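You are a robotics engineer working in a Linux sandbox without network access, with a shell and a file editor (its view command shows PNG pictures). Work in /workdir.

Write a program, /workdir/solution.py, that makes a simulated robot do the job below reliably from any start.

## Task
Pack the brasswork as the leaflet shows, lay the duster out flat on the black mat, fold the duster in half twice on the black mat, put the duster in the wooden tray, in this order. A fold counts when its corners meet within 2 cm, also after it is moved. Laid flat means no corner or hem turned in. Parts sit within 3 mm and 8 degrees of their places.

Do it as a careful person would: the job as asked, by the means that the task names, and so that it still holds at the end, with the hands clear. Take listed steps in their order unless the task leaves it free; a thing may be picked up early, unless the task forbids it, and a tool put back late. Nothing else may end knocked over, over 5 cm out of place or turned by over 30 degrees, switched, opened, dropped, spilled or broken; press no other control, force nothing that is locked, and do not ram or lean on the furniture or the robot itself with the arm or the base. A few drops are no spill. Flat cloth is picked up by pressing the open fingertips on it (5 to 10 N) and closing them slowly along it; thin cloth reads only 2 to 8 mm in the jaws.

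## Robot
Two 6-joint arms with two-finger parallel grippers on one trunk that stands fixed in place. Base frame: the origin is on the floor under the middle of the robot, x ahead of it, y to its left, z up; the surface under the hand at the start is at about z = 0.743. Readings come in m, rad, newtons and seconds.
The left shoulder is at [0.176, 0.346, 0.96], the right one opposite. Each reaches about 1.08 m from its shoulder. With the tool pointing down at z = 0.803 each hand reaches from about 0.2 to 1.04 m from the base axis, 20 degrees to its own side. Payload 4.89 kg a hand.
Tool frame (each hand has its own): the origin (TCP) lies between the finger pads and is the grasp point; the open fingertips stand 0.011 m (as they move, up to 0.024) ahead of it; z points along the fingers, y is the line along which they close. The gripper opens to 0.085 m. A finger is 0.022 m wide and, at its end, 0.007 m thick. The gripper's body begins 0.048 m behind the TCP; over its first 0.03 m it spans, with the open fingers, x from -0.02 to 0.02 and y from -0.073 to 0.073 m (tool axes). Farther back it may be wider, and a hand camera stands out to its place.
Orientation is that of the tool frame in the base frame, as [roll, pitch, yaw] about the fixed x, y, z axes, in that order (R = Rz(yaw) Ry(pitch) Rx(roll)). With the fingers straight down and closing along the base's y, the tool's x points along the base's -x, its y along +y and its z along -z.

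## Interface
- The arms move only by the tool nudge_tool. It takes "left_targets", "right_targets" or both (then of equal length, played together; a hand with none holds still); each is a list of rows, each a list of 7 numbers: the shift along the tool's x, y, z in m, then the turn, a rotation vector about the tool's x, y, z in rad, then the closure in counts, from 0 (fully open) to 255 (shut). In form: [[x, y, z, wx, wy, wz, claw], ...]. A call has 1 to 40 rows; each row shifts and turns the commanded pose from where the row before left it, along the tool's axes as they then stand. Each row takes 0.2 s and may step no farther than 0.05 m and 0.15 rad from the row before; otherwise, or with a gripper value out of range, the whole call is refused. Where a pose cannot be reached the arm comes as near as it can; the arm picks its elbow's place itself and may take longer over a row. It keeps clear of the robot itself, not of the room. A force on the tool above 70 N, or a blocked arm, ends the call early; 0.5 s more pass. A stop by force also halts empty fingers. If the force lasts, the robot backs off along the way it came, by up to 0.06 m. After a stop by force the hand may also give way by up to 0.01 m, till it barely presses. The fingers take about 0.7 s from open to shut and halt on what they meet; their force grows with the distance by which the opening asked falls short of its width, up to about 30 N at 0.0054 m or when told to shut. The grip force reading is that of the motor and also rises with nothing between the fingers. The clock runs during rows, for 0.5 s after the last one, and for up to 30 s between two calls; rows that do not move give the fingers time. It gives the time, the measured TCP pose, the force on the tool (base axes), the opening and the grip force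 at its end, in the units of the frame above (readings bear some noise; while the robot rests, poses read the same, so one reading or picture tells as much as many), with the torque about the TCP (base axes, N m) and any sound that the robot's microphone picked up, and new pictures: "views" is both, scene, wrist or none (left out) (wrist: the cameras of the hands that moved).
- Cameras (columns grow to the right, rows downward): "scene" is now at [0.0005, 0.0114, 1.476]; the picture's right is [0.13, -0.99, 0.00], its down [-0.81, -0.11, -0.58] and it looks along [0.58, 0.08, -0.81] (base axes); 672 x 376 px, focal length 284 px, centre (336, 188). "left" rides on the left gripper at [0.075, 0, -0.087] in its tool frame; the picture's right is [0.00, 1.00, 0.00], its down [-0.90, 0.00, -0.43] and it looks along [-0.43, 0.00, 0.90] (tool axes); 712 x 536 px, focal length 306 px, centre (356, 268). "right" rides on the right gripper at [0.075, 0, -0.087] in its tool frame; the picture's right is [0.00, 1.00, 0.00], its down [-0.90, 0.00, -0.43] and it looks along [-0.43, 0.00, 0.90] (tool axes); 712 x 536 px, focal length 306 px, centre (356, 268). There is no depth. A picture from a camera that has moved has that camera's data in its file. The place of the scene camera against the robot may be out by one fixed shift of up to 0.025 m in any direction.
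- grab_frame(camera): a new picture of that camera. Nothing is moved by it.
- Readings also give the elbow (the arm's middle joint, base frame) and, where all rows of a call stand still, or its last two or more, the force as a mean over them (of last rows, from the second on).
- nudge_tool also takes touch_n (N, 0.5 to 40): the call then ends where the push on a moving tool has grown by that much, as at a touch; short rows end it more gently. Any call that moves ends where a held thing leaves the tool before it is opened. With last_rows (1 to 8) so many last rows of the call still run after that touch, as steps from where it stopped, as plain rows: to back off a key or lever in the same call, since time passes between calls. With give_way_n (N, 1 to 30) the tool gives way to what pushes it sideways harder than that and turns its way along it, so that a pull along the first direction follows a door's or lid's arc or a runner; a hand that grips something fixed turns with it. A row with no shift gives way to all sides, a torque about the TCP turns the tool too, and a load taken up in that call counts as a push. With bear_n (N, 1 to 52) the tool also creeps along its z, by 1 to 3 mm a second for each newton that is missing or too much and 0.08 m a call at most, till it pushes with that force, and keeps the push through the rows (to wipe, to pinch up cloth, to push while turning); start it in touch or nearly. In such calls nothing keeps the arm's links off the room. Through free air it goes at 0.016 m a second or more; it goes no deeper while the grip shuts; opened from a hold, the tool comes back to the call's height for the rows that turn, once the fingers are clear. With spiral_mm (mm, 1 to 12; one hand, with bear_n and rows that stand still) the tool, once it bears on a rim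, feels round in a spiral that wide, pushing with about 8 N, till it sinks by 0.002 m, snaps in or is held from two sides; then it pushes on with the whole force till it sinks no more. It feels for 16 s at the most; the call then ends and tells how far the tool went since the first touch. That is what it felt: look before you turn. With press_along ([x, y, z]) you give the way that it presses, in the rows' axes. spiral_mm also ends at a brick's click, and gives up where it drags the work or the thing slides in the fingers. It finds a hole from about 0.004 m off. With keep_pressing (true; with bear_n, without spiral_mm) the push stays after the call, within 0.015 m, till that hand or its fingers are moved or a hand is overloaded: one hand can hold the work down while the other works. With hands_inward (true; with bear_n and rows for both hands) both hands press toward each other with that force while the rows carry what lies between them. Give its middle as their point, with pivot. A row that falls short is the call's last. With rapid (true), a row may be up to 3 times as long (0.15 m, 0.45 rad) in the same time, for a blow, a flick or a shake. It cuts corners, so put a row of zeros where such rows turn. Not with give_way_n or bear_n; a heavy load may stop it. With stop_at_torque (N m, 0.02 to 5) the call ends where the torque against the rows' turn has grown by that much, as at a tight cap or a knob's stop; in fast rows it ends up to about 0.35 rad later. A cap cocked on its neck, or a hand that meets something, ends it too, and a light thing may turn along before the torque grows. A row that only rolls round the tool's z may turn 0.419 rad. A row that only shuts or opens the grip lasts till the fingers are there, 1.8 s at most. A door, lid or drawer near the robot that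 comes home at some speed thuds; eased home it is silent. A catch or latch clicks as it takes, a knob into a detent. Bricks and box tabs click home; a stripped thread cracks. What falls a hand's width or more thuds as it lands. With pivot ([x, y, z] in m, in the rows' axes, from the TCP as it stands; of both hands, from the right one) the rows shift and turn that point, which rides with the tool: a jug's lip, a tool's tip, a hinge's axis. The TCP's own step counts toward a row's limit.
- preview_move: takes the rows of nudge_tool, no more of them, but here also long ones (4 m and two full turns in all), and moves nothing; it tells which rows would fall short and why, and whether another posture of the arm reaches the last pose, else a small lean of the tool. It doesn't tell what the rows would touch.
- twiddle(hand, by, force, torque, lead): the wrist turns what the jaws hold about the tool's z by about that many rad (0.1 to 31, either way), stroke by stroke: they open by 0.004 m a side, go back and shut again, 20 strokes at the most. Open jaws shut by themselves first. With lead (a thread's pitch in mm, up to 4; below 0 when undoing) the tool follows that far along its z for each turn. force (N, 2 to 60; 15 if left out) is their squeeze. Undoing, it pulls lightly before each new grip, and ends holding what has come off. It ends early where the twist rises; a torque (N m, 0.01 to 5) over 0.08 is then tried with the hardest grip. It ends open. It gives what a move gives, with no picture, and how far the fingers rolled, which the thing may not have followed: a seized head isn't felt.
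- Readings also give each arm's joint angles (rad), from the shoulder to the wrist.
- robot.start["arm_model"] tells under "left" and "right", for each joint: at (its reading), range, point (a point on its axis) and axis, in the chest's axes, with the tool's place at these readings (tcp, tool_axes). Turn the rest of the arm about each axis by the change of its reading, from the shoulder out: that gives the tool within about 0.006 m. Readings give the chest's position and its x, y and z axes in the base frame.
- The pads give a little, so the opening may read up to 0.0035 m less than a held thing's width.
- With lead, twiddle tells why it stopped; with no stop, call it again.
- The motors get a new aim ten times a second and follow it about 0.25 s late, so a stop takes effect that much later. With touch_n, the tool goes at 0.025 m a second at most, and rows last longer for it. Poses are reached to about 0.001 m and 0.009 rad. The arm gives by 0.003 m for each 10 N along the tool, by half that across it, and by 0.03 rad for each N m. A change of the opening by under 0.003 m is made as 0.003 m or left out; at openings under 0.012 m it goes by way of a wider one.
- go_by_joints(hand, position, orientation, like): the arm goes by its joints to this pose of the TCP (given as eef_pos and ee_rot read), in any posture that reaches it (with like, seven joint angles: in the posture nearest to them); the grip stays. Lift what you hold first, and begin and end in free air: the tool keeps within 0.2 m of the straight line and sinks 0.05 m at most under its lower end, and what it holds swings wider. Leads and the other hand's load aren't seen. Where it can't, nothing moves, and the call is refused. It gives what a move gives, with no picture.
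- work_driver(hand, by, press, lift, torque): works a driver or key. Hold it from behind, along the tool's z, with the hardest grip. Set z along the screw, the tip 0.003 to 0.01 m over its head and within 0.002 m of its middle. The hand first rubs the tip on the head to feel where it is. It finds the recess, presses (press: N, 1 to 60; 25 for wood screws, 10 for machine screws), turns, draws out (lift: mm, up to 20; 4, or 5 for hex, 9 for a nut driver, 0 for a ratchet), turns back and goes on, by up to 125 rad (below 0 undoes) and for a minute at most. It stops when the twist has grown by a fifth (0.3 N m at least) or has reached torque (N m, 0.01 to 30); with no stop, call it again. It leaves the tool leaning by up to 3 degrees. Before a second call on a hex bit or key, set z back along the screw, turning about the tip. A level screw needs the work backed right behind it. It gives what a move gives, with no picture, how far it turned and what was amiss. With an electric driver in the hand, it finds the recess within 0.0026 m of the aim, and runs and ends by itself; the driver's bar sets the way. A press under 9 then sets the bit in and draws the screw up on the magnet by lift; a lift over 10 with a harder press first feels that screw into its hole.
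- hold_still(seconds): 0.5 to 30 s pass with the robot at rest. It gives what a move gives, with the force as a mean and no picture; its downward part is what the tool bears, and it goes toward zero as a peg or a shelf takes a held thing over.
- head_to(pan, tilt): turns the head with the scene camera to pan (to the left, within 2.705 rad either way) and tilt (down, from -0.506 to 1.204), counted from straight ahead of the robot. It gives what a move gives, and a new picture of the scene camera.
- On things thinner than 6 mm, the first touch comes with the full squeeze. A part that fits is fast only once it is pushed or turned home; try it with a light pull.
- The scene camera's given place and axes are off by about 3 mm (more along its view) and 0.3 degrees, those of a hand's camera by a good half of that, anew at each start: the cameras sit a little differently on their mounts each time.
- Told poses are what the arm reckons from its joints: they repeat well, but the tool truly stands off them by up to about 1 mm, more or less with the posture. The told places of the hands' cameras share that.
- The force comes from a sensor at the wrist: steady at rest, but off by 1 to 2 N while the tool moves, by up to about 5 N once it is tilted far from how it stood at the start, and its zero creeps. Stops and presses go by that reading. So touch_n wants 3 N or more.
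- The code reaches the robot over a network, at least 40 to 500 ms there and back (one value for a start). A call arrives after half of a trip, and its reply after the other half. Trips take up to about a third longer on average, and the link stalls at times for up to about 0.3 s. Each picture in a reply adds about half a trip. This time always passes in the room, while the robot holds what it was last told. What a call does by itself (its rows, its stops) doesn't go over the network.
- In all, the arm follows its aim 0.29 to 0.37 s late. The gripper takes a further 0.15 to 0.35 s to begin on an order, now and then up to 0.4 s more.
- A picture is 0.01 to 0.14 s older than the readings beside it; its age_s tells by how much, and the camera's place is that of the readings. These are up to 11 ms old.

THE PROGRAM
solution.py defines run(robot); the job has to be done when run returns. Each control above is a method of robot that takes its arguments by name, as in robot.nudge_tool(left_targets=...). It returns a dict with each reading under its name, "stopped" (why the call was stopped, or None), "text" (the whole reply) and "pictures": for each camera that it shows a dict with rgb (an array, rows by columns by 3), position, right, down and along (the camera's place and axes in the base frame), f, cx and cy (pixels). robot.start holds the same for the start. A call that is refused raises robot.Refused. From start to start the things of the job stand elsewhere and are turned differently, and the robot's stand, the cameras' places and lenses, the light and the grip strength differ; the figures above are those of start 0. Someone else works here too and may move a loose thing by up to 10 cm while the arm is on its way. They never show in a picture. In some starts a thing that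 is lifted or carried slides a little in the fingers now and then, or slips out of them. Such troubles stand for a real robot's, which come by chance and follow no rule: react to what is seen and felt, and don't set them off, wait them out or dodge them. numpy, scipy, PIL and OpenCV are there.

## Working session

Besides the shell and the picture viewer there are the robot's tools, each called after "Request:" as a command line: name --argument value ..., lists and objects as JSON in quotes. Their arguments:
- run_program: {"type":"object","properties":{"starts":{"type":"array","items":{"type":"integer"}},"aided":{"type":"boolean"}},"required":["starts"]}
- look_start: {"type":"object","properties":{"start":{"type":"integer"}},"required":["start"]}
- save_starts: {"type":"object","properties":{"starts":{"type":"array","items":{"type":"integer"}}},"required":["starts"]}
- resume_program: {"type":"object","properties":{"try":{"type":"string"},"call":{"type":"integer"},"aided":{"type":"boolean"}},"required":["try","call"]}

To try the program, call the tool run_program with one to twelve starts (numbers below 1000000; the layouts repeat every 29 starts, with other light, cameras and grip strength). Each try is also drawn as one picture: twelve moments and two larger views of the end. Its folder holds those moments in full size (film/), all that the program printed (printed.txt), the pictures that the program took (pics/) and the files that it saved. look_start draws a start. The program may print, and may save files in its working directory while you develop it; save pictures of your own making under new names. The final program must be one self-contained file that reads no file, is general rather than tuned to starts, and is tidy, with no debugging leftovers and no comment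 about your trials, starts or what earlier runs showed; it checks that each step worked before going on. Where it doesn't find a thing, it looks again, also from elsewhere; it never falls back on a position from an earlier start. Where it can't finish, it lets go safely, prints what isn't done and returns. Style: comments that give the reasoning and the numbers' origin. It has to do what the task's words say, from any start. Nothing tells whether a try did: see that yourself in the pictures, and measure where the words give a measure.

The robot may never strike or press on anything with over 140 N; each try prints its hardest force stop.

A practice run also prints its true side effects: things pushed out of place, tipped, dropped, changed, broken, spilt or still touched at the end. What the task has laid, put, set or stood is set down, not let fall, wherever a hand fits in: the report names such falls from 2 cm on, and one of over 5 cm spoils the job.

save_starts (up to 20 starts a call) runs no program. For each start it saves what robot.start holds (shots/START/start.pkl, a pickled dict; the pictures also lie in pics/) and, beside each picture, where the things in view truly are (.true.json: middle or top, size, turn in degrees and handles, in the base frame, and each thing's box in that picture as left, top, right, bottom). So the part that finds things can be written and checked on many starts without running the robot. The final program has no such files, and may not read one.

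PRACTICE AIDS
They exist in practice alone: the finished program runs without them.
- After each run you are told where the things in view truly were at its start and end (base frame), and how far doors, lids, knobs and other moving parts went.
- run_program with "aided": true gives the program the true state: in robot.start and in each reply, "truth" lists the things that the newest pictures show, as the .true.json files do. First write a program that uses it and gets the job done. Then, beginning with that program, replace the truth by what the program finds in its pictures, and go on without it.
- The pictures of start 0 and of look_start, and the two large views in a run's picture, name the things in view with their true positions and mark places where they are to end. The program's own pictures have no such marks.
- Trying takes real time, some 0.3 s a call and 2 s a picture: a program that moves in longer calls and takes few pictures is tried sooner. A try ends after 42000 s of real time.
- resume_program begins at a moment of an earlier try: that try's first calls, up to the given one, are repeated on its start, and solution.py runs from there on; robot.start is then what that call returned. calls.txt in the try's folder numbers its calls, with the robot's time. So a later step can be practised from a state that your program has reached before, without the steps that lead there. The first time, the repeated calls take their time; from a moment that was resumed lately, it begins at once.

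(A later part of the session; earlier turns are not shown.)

View /workdir/dev/sheet0.png

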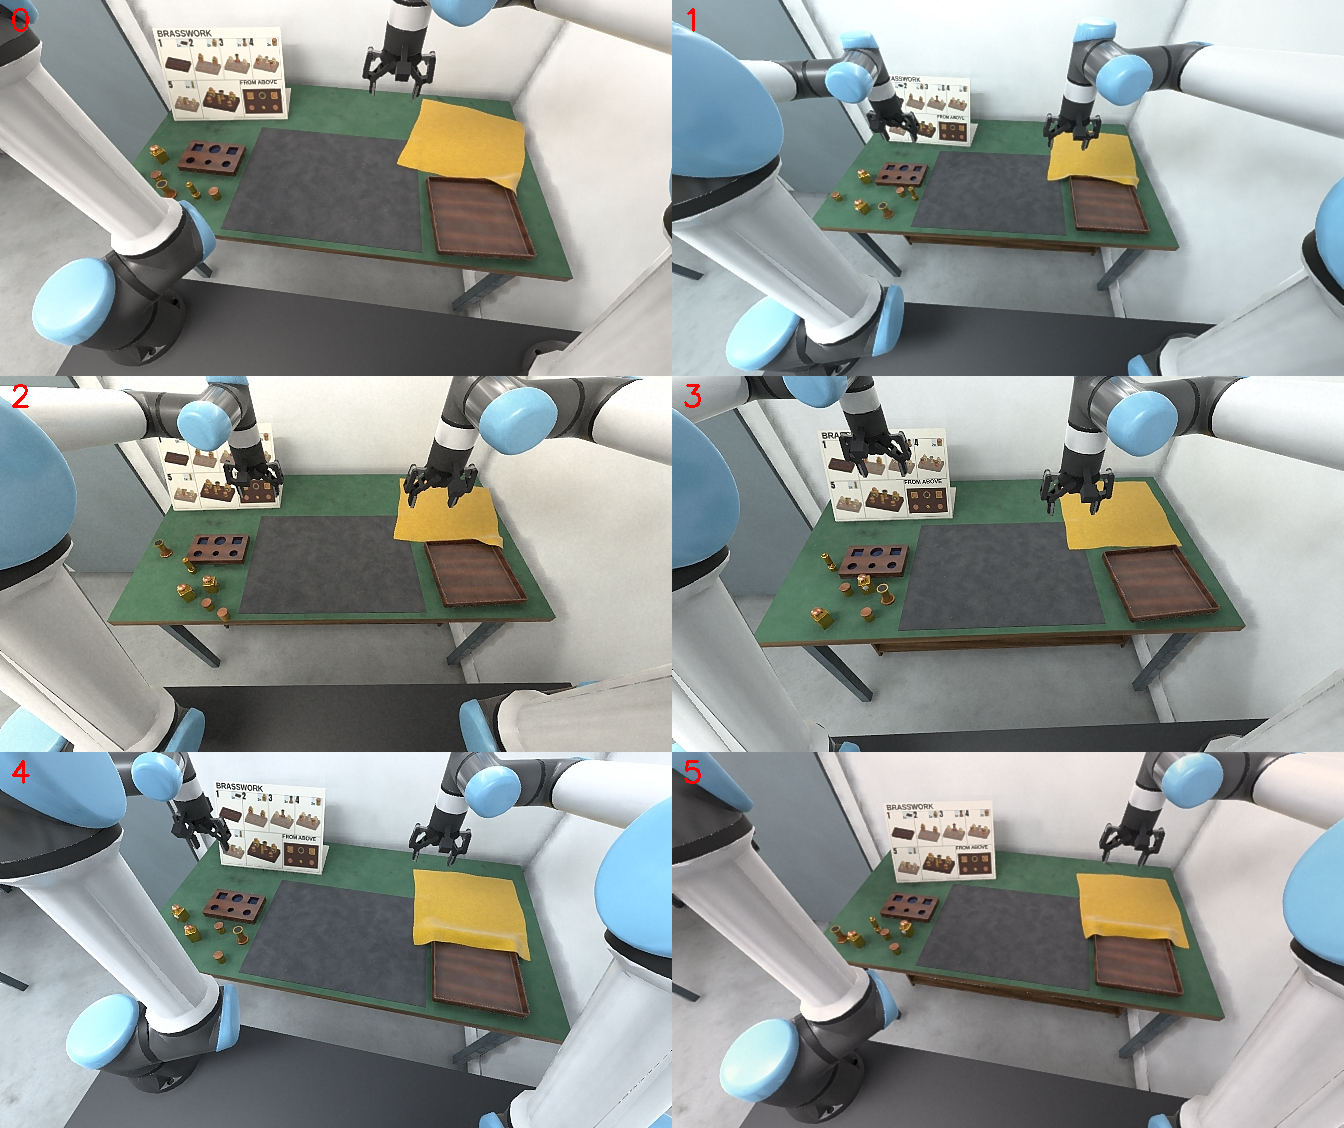

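View /workdir/dev/sheet1.png

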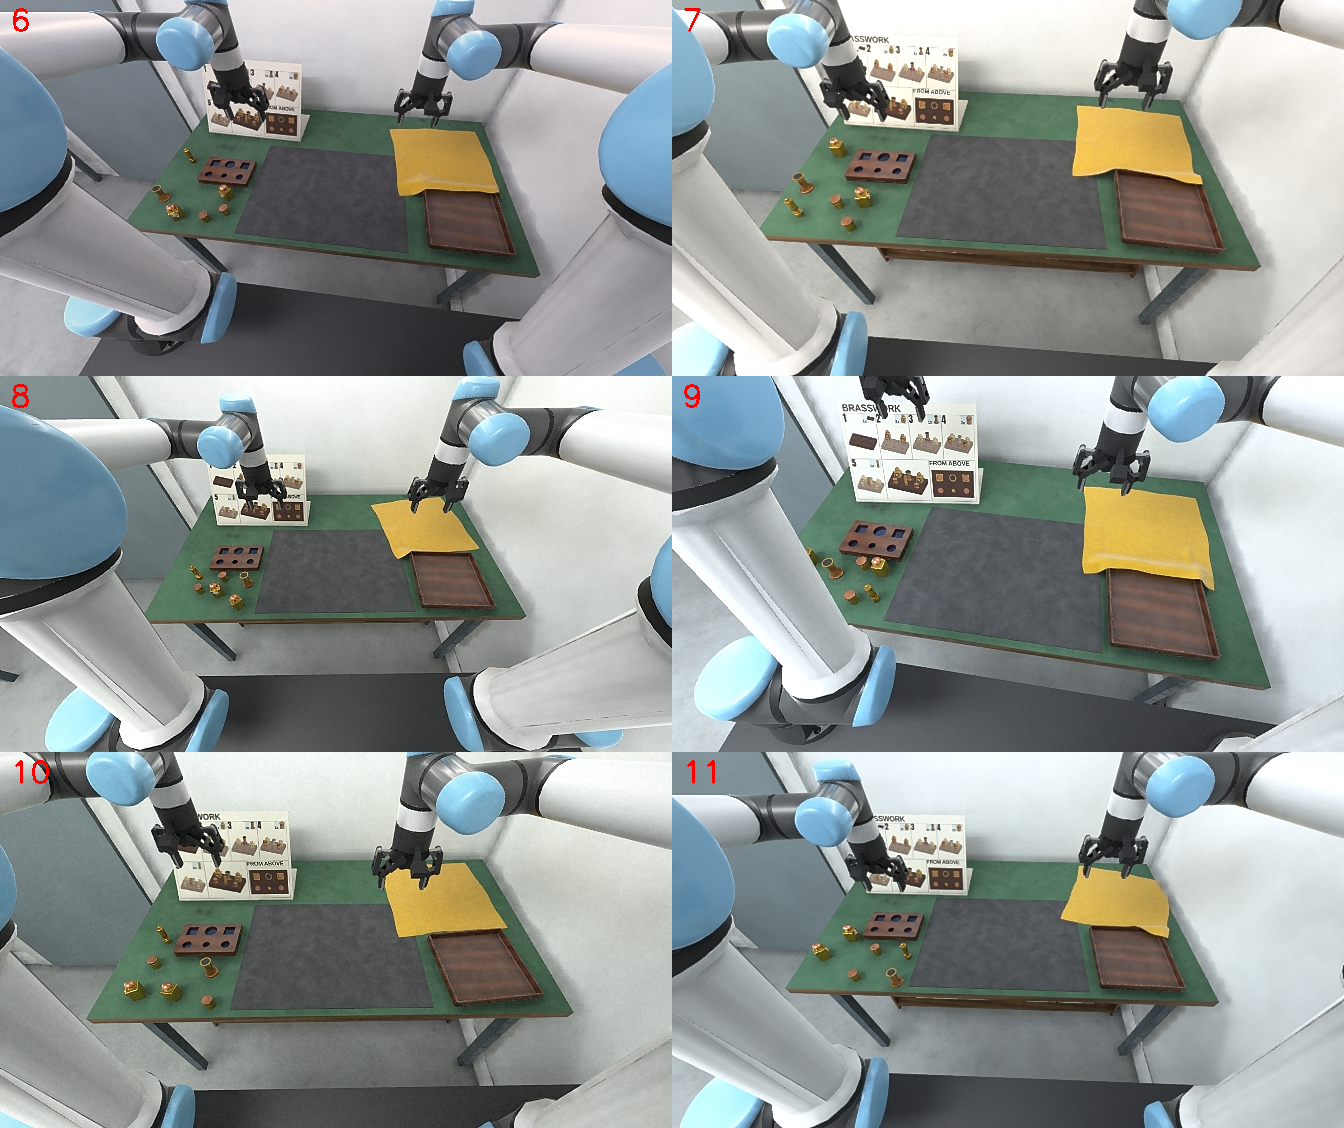

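View /workdir/dev/sheet2.png

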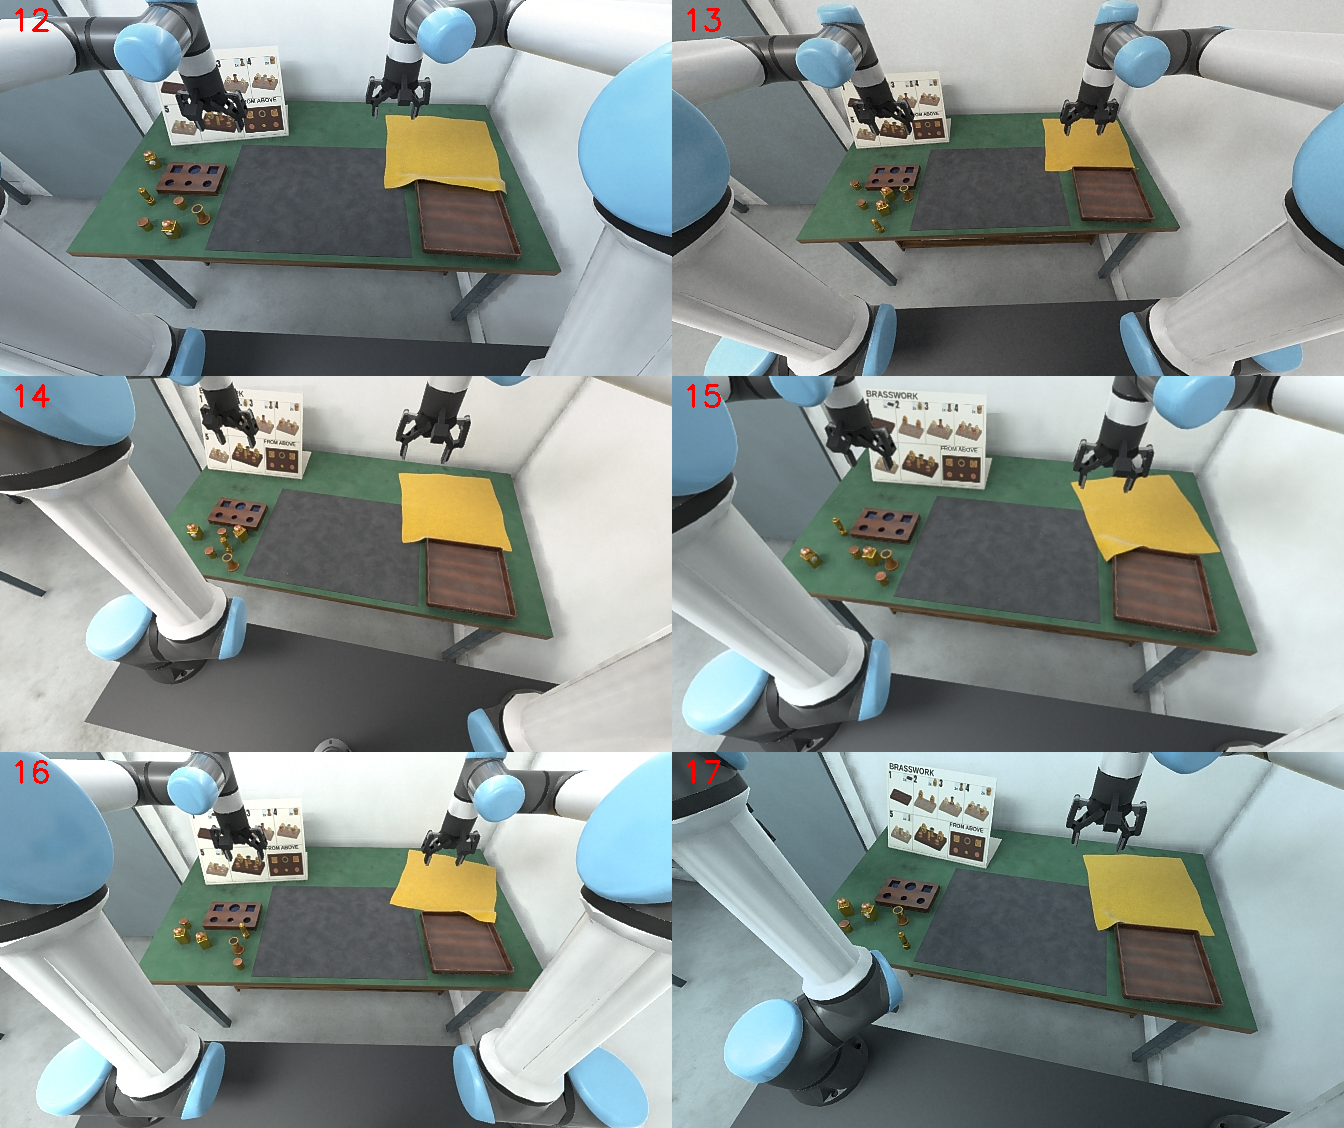

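View /workdir/dev/sheet3.png

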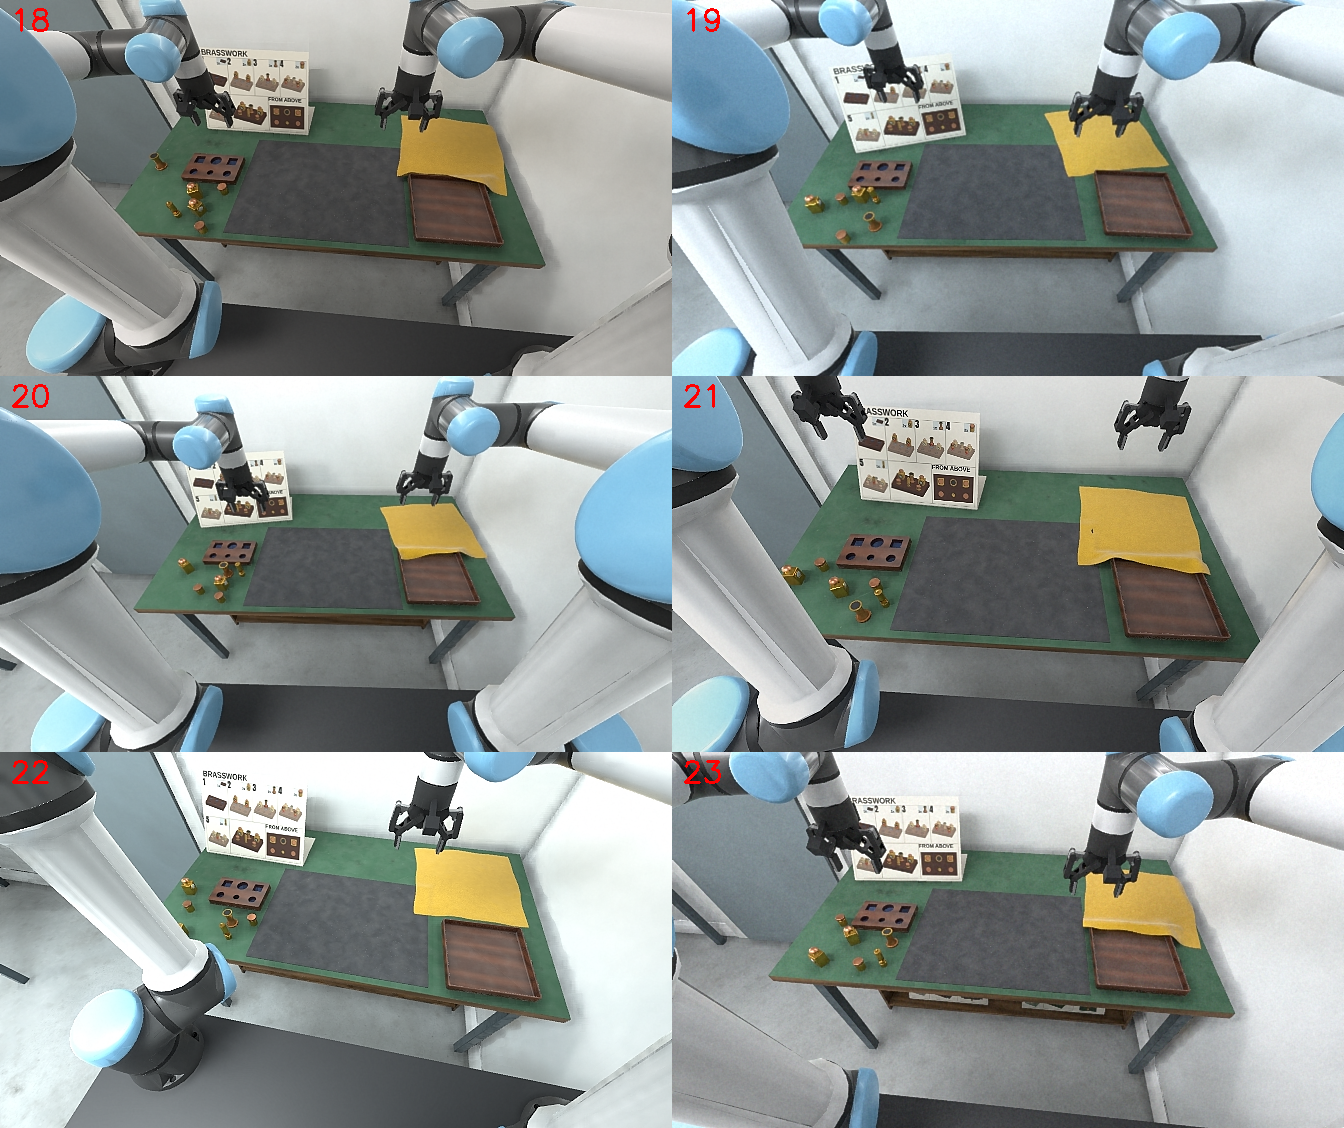

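View /workdir/dev/sheet4.png

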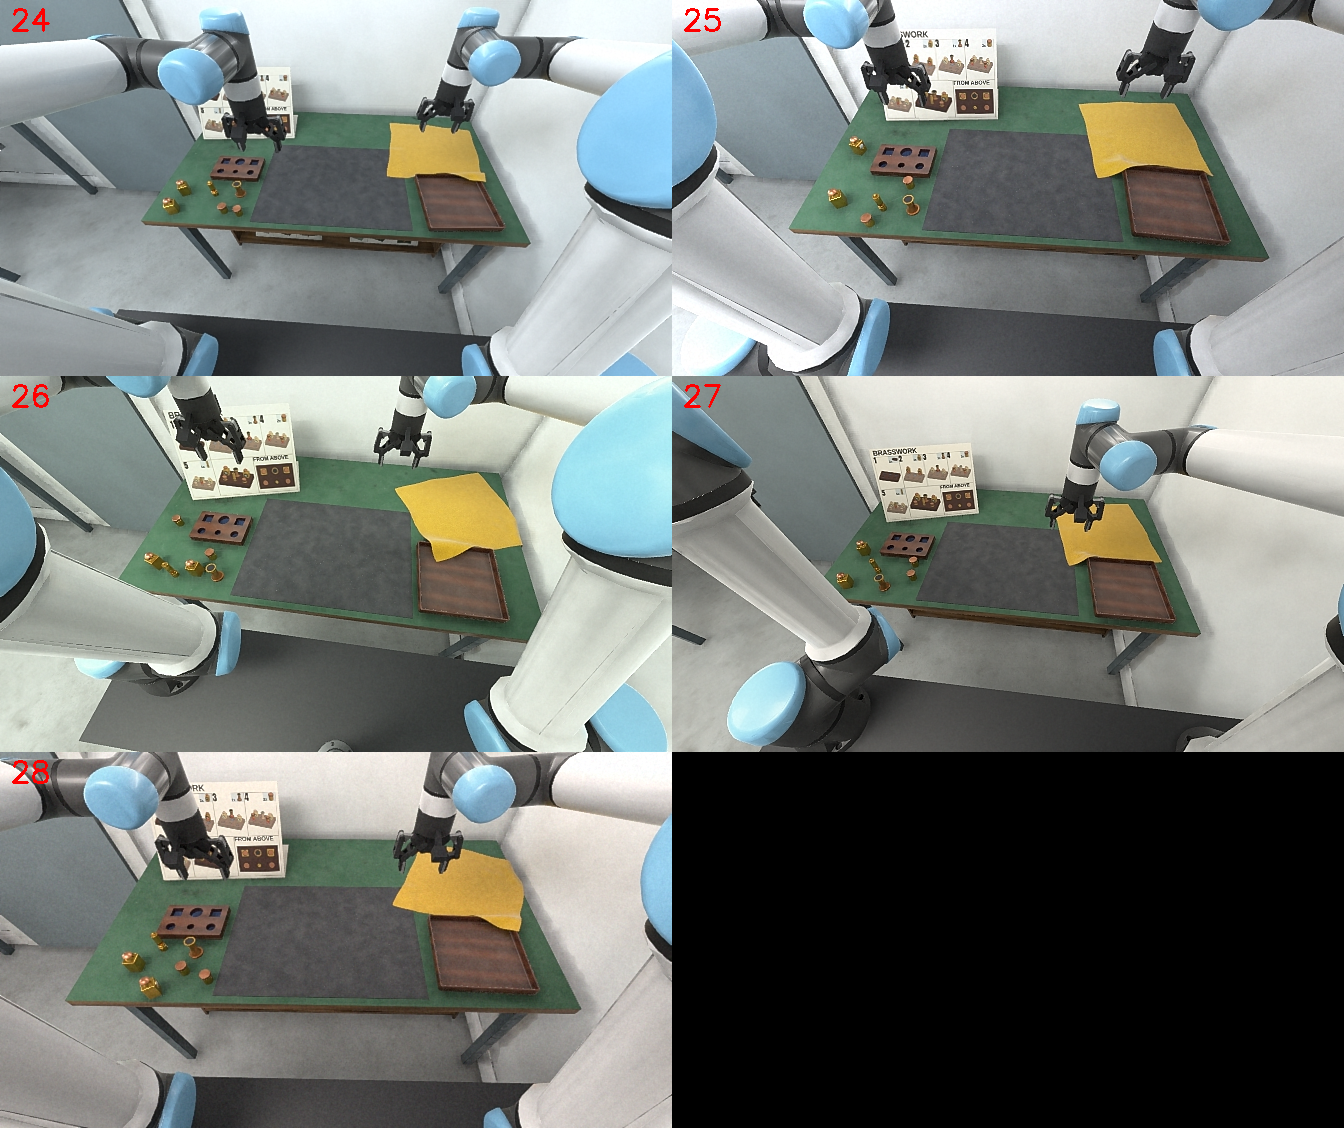

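```bash
cd /workdir; cat > dev/base0.py <<'E'
import numpy as np, cv2, pickle, time
from scipy.spatial.transform import Rotation as Rot

def down(yaw=0.0, pitch=0.0):
    return Rot.from_euler('z', yaw) * Rot.from_euler('y', -pitch) * Rot.from_matrix(np.diag([-1., 1., -1.]))

class B:
    def __init__(s, robot):
        s.r = robot; s.last = robot.start; s.claw = {'left': 0, 'right': 0}; s.n = 0; s.log=[]
    def pose(s, h):
        return np.array(s.last[h + '_eef_pos']), Rot.from_euler('xyz', s.last[h + '_ee_rot'])
    def rows(s, h, p1, R1, step=0.045, claw=None):
        p0, R0 = s.pose(h)
        w = (R0.inv() * R1).as_rotvec()
        n = int(max(1, np.ceil(np.linalg.norm(p1 - p0) / step), np.ceil(np.linalg.norm(w) / 0.14)))
        out = []
        for i in range(n):
            Ri = R0 * Rot.from_rotvec(w * i / n)
            out.append([*Ri.inv().apply((p1 - p0) / n), *(w / n), s.claw[h]])
        return [[float(v) for v in r] for r in out]
    def go(s, h, p, R, step=0.045, **kw):
        rows = s.rows(h, np.array(p, float), R, step)
        s.last = s.r.nudge_tool(**{h + '_targets': rows}, **kw)
        q, Q = s.pose(h)
        print('go', h, np.round(p, 4), 'err mm', np.round((q - p) * 1000, 1), 'rot', np.round((Q * R.inv()).as_rotvec(), 4), s.last['stopped'], s.last['time'])
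        return s.last
    def snap(s, cam, name):
        r = s.r.grab_frame(camera=cam)
        pickle.dump(r, open(name + '.pkl', 'wb'))
        return r
E
cat dev/base0.py > solution.py; cat >> solution.py <<'E'

def run(robot):
    b = B(robot)
    print([k for k in dir(robot) if not k.startswith('_')])
    print(robot.start.get('truth'))
    r = b.go('left', [0.62, 0.45, 1.0], down(0, 0.0))
    print(r['text']); print(r.keys())
    b.go('left', [0.66, 0.50, 0.93], down(0, 0.8))
    r = b.snap('left', 'leaf1'); print(r['text']); print(r.keys())
    b.go('left', [0.74, 0.56, 0.95], down(0, 0.8)); b.snap('left', 'leaf2')
    b.go('left', [0.74, 0.40, 0.95], down(0, 0.8)); b.snap('left', 'leaf3')
    b.go('left', [0.73, 0.42, 0.84], down(0, 0.8)); b.snap('left', 'leaf4')
    b.go('left', [0.73, 0.56, 0.84], down(0, 0.8)); b.snap('left', 'leaf5')
    b.go('left', [0.62, 0.5, 0.92], down(0, 0.0)); b.snap('left', 'b1')
    b.go('left', [0.59, 0.495, 0.82], down(0, 0.0)); b.snap('left', 'b2')
    b.go('left', [0.55, 0.56, 0.93], down(0, 0.0)); b.snap('left', 'b3')
    b.go('left', [0.47, 0.5, 0.86], down(0, 0.0)); b.snap('left', 'b4')
    b.go('left', [0.47, 0.66, 0.86], down(0, 0.0)); b.snap('left', 'b5')
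    b.go('left', [0.50, 0.56, 0.95], down(0, -0.44)); b.snap('left', 'b6')
    r = robot.preview_move(left_targets=[[0.1,0,0,0,0,0,0],[-1.5,0,0,0,0,0,0]]); print(r)
    r = robot.head_to(pan=0.4, tilt=0.8); print(r['text'], r.keys())
E
```

```text
(no output)
```

Request:
run_program --starts '[0]' --aided true

```text
start 0: the program ran to its end; ended at 37 s after 25 calls; force stops 0; side effects: none; picture: runs/004_start0/film.png
truly, at the start (base frame, m): engine lamp middle [0.451, 0.706, 0.773], turned -23.0 degrees; safety valve middle [0.416, 0.572, 0.769], turned -5.0 degrees; engine lamp middle [0.548, 0.661, 0.773], turned 61.0 degrees; grease cup middle [0.426, 0.429, 0.758], turned -166.0 degrees; whistle middle [0.419, 0.487, 0.777], turned -14.0 degrees; grease cup middle [0.464, 0.628, 0.758], turned 4.0 degrees; duster middle [0.765, -0.352, 0.742], its own corners [[0.629, -0.112, 0.744], [0.537, -0.466, 0.755], [0.891, -0.583, 0.737], [0.992, -0.216, 0.741]], 100% lying open; black mat top [0.535, 0.1, 0.743], turned 90.0 degrees; brass tray top [0.456, -0.332, 0.745], turned -86.0 degrees; wooden tray middle [0.456, -0.332, 0.754], turned -86.0 degrees; carrying block middle [0.57, 0.495, 0.752], turned -90.0 degrees
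truly, at the end (base frame, m): engine lamp middle [0.451, 0.706, 0.773], turned -23.0 degrees; safety valve middle [0.416, 0.572, 0.769], turned -5.0 degrees; engine lamp middle [0.548, 0.661, 0.773], turned 61.0 degrees; grease cup middle [0.426, 0.429, 0.758], turned -166.0 degrees; whistle middle [0.419, 0.487, 0.777], turned -14.0 degrees; grease cup middle [0.464, 0.628, 0.758], turned 4.0 degrees; duster middle [0.765, -0.352, 0.742], its own corners [[0.629, -0.112, 0.744], [0.537, -0.466, 0.755], [0.891, -0.583, 0.737], [0.992, -0.216, 0.741]], 100% lying open; black mat top [0.535, 0.1, 0.743], turned 90.0 degrees; brass tray top [0.456, -0.332, 0.745], turned -86.0 degrees; carrying block middle [0.57, 0.495, 0.752], turned -90.0 degrees; leaflet middle [0.862, 0.519, 0.873], turned -81.0 degrees; wooden tray middle [0.456, -0.332, 0.754], turned -86.0 degrees
 cup', 'centre': [0.426, 0.429, 0.758], 'size': [0.029, 0.029, 0.036], 'yaw': -166.0, 'tilt': 0, 'foot_top_z': [0.74, 0.776]}, {'name': 'whistle', 'centre': [0.419, 0.487, 0.777], 'size': [0.02, 0.02, 0.075], 'yaw': -14.0, 'tilt': 0, 'foot_top_z': [0.74, 0.815]}, {'name': 'grease cup', 'centre': [0.464, 0.628, 0.758], 'size': [0.029, 0.029, 0.036], 'yaw': 4.0, 'tilt': 0, 'foot_top_z': [0.74, 0.776]}, {'name': 'duster', 'centre': [0.765, -0.352, 0.742], 'corners': [[0.537, -0.466, 0.755], [0.891, -0.583, 0.737], [0.992, -0.216, 0.741], [0.629, -0.112, 0.744]], 'top_z': 0.776, 'own_corners': [[0.629, -0.112, 0.744], [0.537, -0.466, 0.755], [0.891, -0.583, 0.737], [0.992, -0.216, 0.741]], 'lies_open': 1.0}, {'name': 'black mat', 'top': [0.535, 0.1, 0.743], 'size': [0.56, 0.42], 'yaw': 90.0}, {'name': 'brass tray', 'top': [0.456, -0.332, 0.745], 'size': [0.24, 0.24], 'yaw': -86.0}, {'name': 'carrying block',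 'centre': [0.57, 0.495, 0.752], 'size': [0.19, 0.12, 0.024], 'yaw': -90.0, 'tilt': 0, 'foot_top_z': [0.74, 0.764]}, {'name': 'leaflet', 'centre': [0.862, 0.519, 0.873], 'size': [0.42, 0.193, 0.265], 'yaw': -81.0, 'tilt': 0, 'foot_top_z': [0.74, 1.005]}, {'name': 'wooden tray', 'centre': [0.456, -0.332, 0.754], 'size': [0.25, 0.25, 0.028], 'yaw': -86.0, 'tilt': 0, 'foot_top_z': [0.74, 0.768]}], 'pictures': {}}
time: 36.1
left_eef_pos: [0.5007, 0.5612, 0.9482]
left_ee_rot: [-3.136, -0.441, 3.14]
left_contact_force: [0.1, 0.3, -0.1]
left_wrist_torque: [-0.01, 0.03, 0.02]
left_finger_gap: 0.0851
left_finger_force: 0.0
left_joint angles: [-0.496, 0.236, 0.0, 1.775, 1.616, 1.772, -0.456]
left_elbow: [0.1511, 0.4608, 1.3731]
right_eef_pos: [0.5587, -0.0487, 1.0655]
right_ee_rot: [-3.141, 0.0, 3.142]
right_contact_force: [-0.1, 0.0, -0.1]
right_wrist_torque: [0.0, 0.0, 0.02]
right_finger_gap: 0.0851
right_finger_force: 0.0
right_joint angles: [0.422, 0.286, 0.0, 1.44, 1.726, 1.571, 0.422]
right_elbow: [0.1658, -0.3641, 1.368]
chest position: [-0.0, -0.0, 0.9603]
chest axes: [[1.0, 0.0, 0.0], [0.0, 1.0, 0.0], [0.0, 0.0, 1.0]]
head pan, tilt: [0.398, 0.801] dict_keys(['stopped', 'text', 'time', 'left_eef_pos', 'left_ee_rot', 'left_contact_force', 'left_wrist_torque', 'left_finger_gap', 'left_finger_force', 'left_joint angles', 'left_elbow', 'right_eef_pos', 'right_ee_rot', 'right_contact_force', 'right_wrist_torque', 'right_finger_gap', 'right_finger_force', 'right_joint angles', 'right_elbow', 'chest position', 'chest axes', 'head pan, tilt', 'truth', 'pictures'])
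```

```bash
cd /workdir; ls -R runs/004_start0 | head -70; grep -v "^\[{" runs/004_start0/printed.txt | cut -c1-260 | grep -v -E "^(left_|right_|chest|head)" | head -60; cat runs/004_start0/calls.txt | cut -c1-200
```

```text
runs/004_start0:
b1.pkl
b2.pkl
b3.pkl
b4.pkl
b5.pkl
b6.pkl
calls.txt
film
film.png
leaf1.pkl
leaf2.pkl
leaf3.pkl
leaf4.pkl
leaf5.pkl
pics
printed.txt
solution.py

runs/004_start0/film:
00_0s.png
01_7s.png
02_7s.png
03_12s.png
04_19s.png
05_19s.png
06_25s.png
07_25s.png
08_30s.png
09_36s.png
10_36s.png
11_37s.png

runs/004_start0/pics:
000_left.json
000_left.png
000_right.json
000_right.png
000_scene.json
000_scene.png
004_left.json
004_left.png
006_left.json
006_left.png
008_left.json
008_left.png
011_left.json
011_left.png
013_left.json
013_left.png
016_left.json
016_left.png
018_left.json
018_left.png
020_left.json
020_left.png
023_left.json
023_left.png
026_left.json
026_left.png
028_left.json
028_left.png
030_scene.json
030_scene.png
['Refused', 'start']
go left [0.62 0.45 1.  ] err mm [-0.5  1.2  0. ] rot [0.0006 0.     0.0006] None 3.5
time: 3.5
left joints allow a turn about the tool's z of: [2.618, -3.316]
dict_keys(['stopped', 'text', 'time', 'left_eef_pos', 'left_ee_rot', 'left_contact_force', 'left_wrist_torque', 'left_finger_gap', 'left_finger_force', 'left_joint angles', 'left_elbow', 'right_eef_pos', 'right_ee_rot', 'right_contact_force', 'right_wrist_torq
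go left [0.66 0.5  0.93] err mm [ 0.9 -1.1  0.4] rot [-0.0011 -0.003  -0.0007] None 6.7
taken
dict_keys(['stopped', 'text', 'taken', 'truth', 'pictures'])
go left [0.74 0.56 0.95] err mm [-1.2 -0.2 -0.8] rot [-0.0025  0.003  -0.001 ] None 9.0
go left [0.74 0.4  0.95] err mm [ 0.5 -0.1 -0.9] rot [-0.0011  0.001   0.0025] None 11.6
go left [0.73 0.42 0.84] err mm [-0.2  0.2  1. ] rot [ 0.0074 -0.001   0.    ] None 13.9
go left [0.73 0.56 0.84] err mm [ 0.2  0.4 -0.7] rot [-0.0039 -0.     -0.0004] None 16.5
go left [0.62 0.5  0.92] err mm [ 0.1  0.  -0.8] rot [ 0.0036 -0.     -0.0016] None 19.4
go left [0.59  0.495 0.82 ] err mm [ 0.4 -1.2  0.5] rot [0.0036 0.002  0.0006] None 21.8
go left [0.55 0.56 0.93] err mm [ 0.1  2.  -0.5] rot [-0.0066 -0.004   0.0006] None 24.3
go left [0.47 0.5  0.86] err mm [-0.6 -0.3  0.4] rot [ 0.0056 -0.002  -0.0016] None 26.5
go left [0.47 0.66 0.86] err mm [-0.2 -0.9 -0.3] rot [ 0.0006 -0.     -0.0016] None 29.9
go left [0.5  0.56 0.95] err mm [ 0.7  1.2 -1.8] rot [-0.0051  0.001   0.0008] None 33.3
{'stopped': None, 'text': 'left hand would fall short: row 2 (row 2: joint 3 at its end (1 is at the shoulder); short by 1.001 m and 0.0 rad; no clear posture reaches the last pose from here)', 'left hand would fall short': 'row 2 (row 2: joint 3 at its end (1
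time: 36.1
1 3.5 s nudge_tool
2 6.7 s nudge_tool
3 7.2 s grab_frame
4 9.0 s nudge_tool
5 9.5 s grab_frame
6 11.6 s nudge_tool
7 12.0 s grab_frame
8 13.9 s nudge_tool
9 14.4 s grab_frame
10 16.5 s nudge_tool
11 16.9 s grab_frame
12 19.4 s nudge_tool
13 19.9 s grab_frame
14 21.8 s nudge_tool
15 22.3 s grab_frame
16 24.3 s nudge_tool
17 24.7 s grab_frame
18 26.5 s nudge_tool
19 27.1 s grab_frame
20 29.9 s nudge_tool
21 30.4 s grab_frame
22 33.3 s nudge_tool
23 33.8 s grab_frame
24 34.5 s preview_move
25 36.1 s head_to
```

```bash
cd /workdir; cat > dev/mont.py <<'E'
import sys,numpy as np
from PIL import Image, ImageDraw
out=sys.argv[1]; cols=int(sys.argv[2]); flags=sys.argv[3]; fs=sys.argv[4:]
ims=[Image.open(f).convert('RGB') for f in fs]
if 'r' in flags: ims=[i.rotate(180) if i.size[0]==712 else i for i in ims]
if 'h' in flags: ims=[i.resize((i.size[0]//2,i.size[1]//2),Image.LANCZOS) for i in ims]
if 't' in flags: ims=[i.resize((i.size[0]*2//3,i.size[1]*2//3),Image.LANCZOS) for i in ims]
w=max(i.size[0] for i in ims); h=max(i.size[1] for i in ims)
M=Image.new('RGB',(w*cols,h*((len(ims)+cols-1)//cols)))
for k,i in enumerate(ims):
    ImageDraw.Draw(i).text((3,3),fs[k].split('/')[-1],fill=(255,0,255))
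    M.paste(i,(w*(k%cols),h*(k//cols)))
M.save(out)
E
P=runs/004_start0/pics; python3 dev/mont.py dev/m.png 2 r $P/006_left.png $P/008_left.png $P/013_left.png $P/011_left.png;  python3 dev/mont.py dev/m2.png 2 r $P/016_left.png $P/018_left.png $P/020_left.png $P/023_left.png $P/026_left.png $P/028_left.png
```

```text
(no output)
```

View /workdir/dev/m.png

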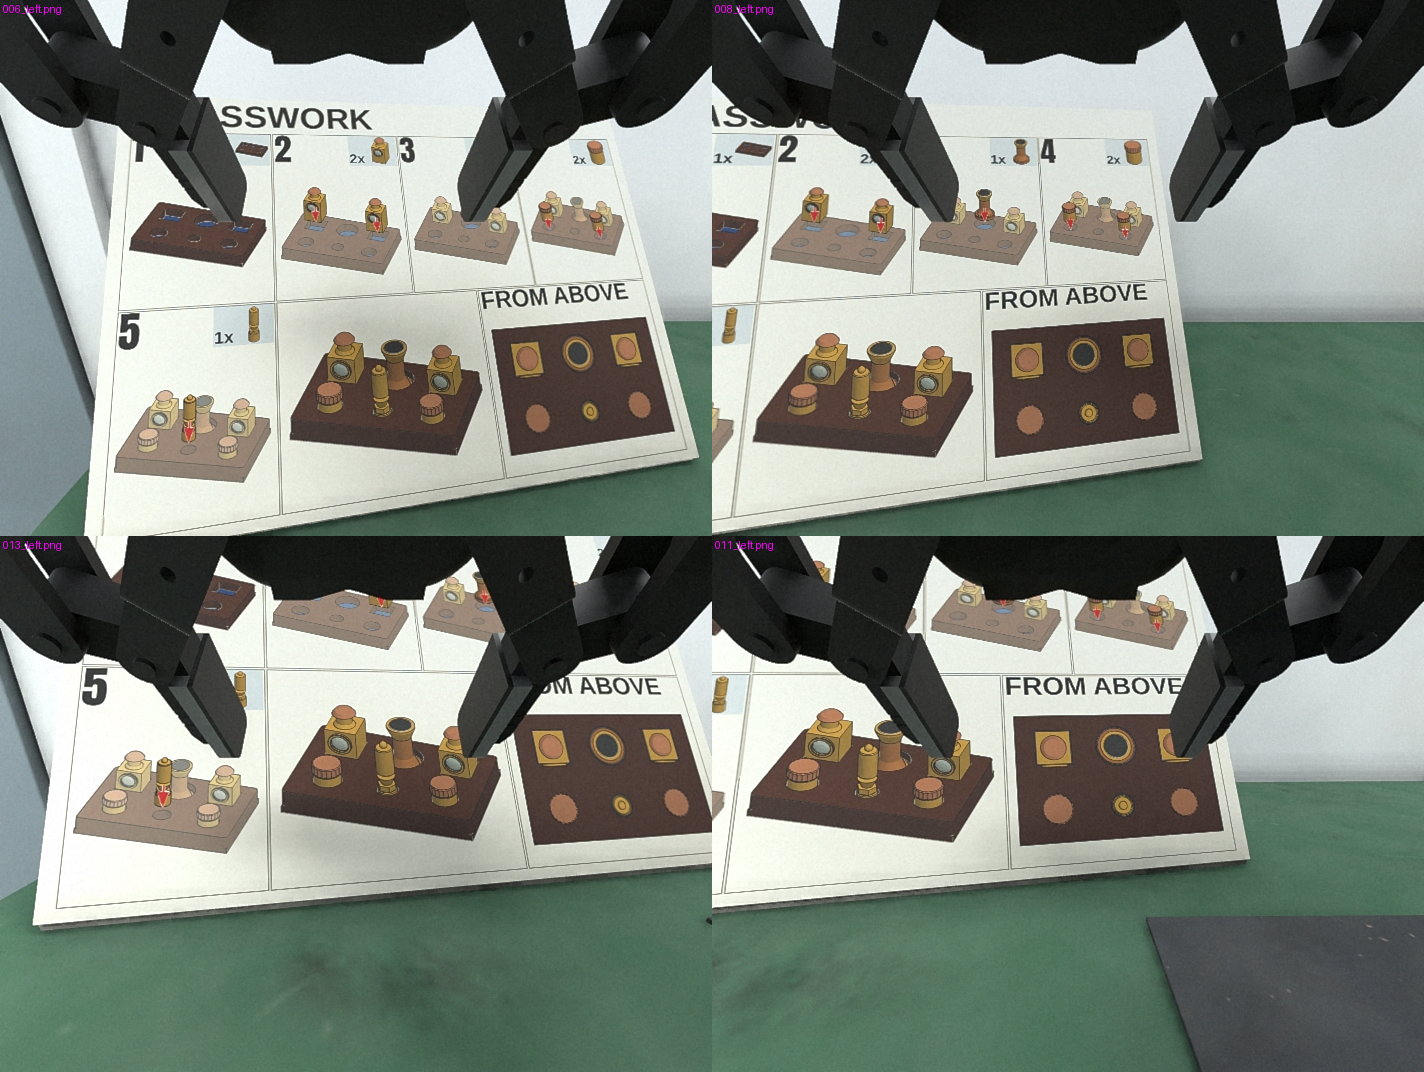

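View /workdir/dev/m2.png

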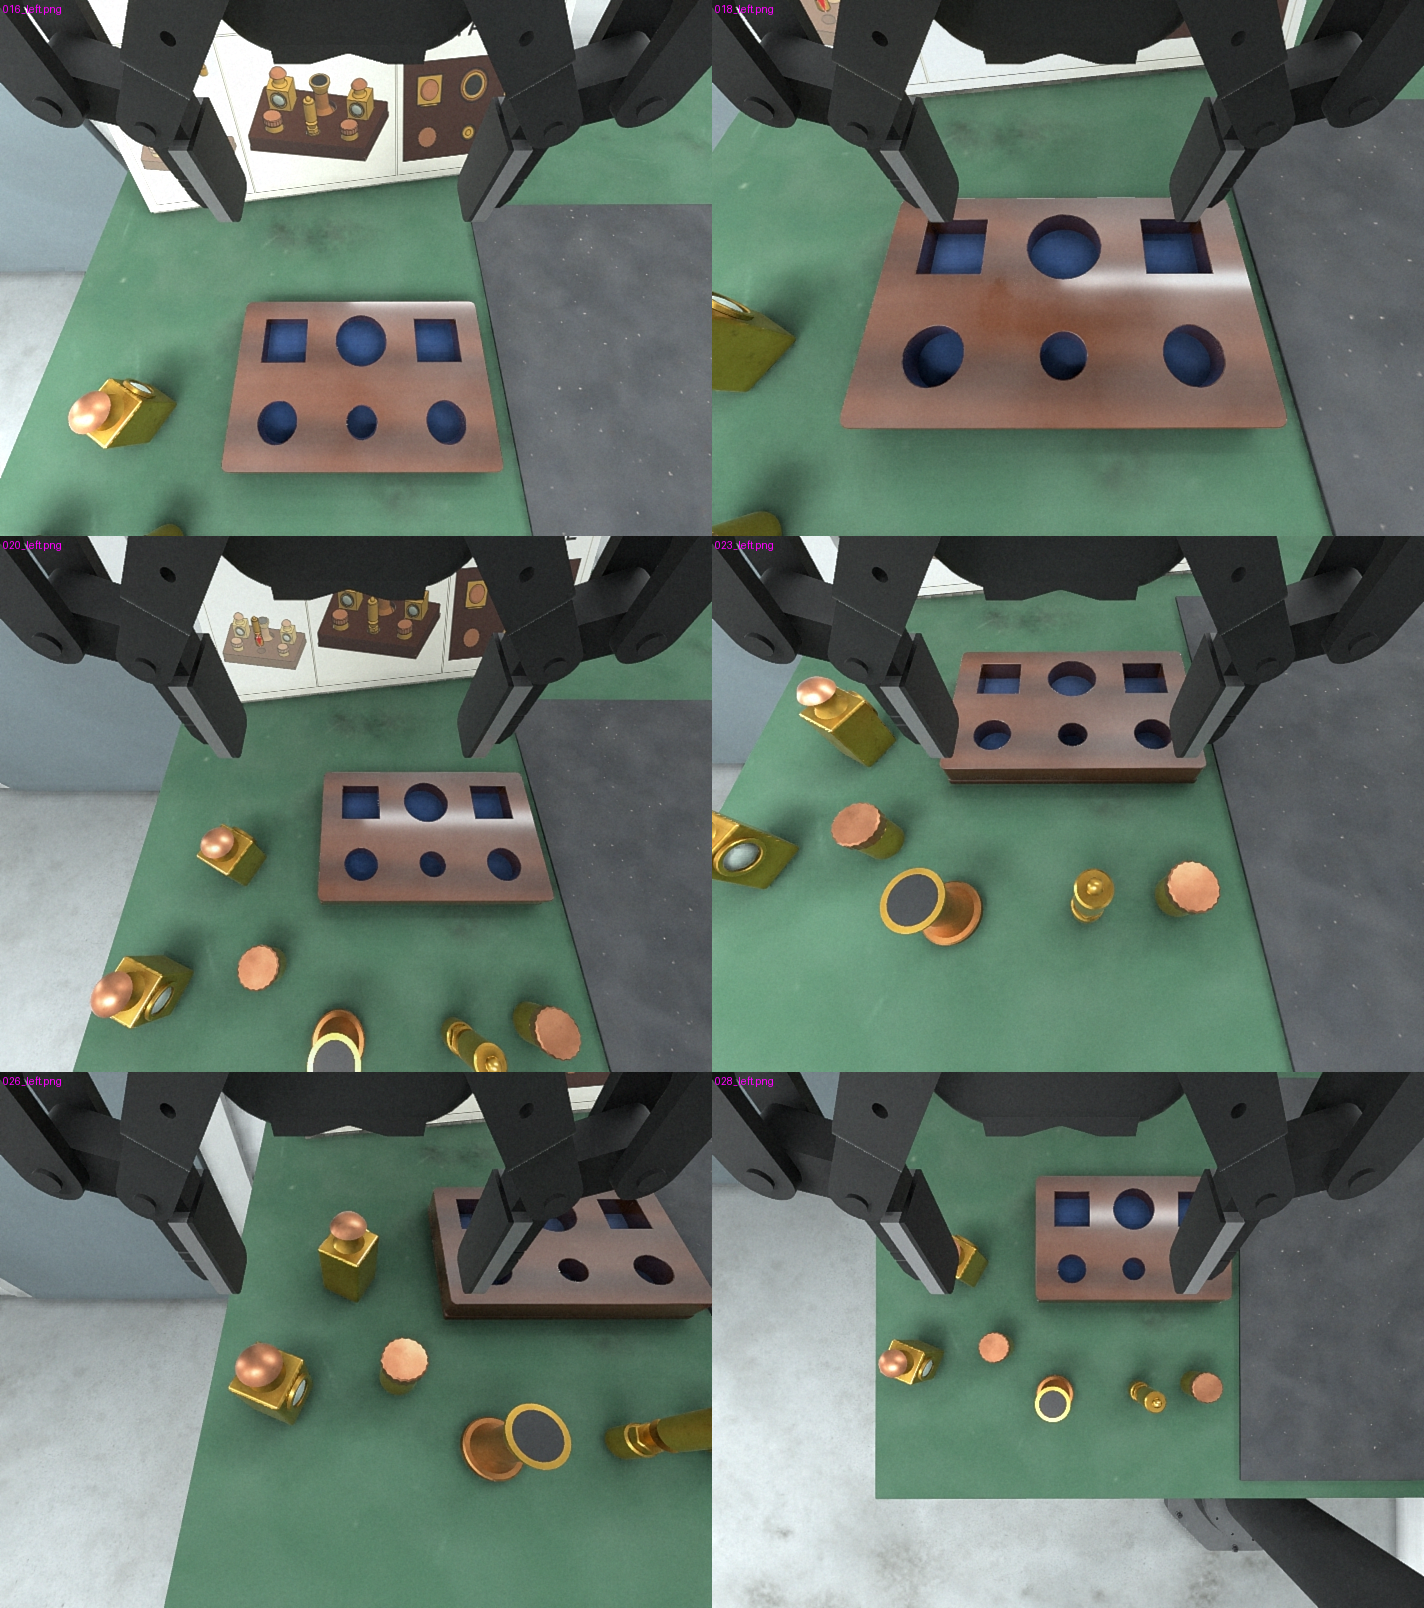

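```bash
cd /workdir; python3 - <<'E'
from PIL import Image
P='runs/004_start0/pics/'
a=Image.open(P+'011_left.png').rotate(180).crop((20,130,520,330)).resize((1500,600),Image.LANCZOS)
b=Image.open(P+'023_left.png').rotate(180).crop((0,230,530,430)).resize((1500,566),Image.LANCZOS)
M=Image.new('RGB',(1500,1166));M.paste(a,(0,0));M.paste(b,(0,600));M.save('dev/m.png')
E
```

```text
(no output)
```

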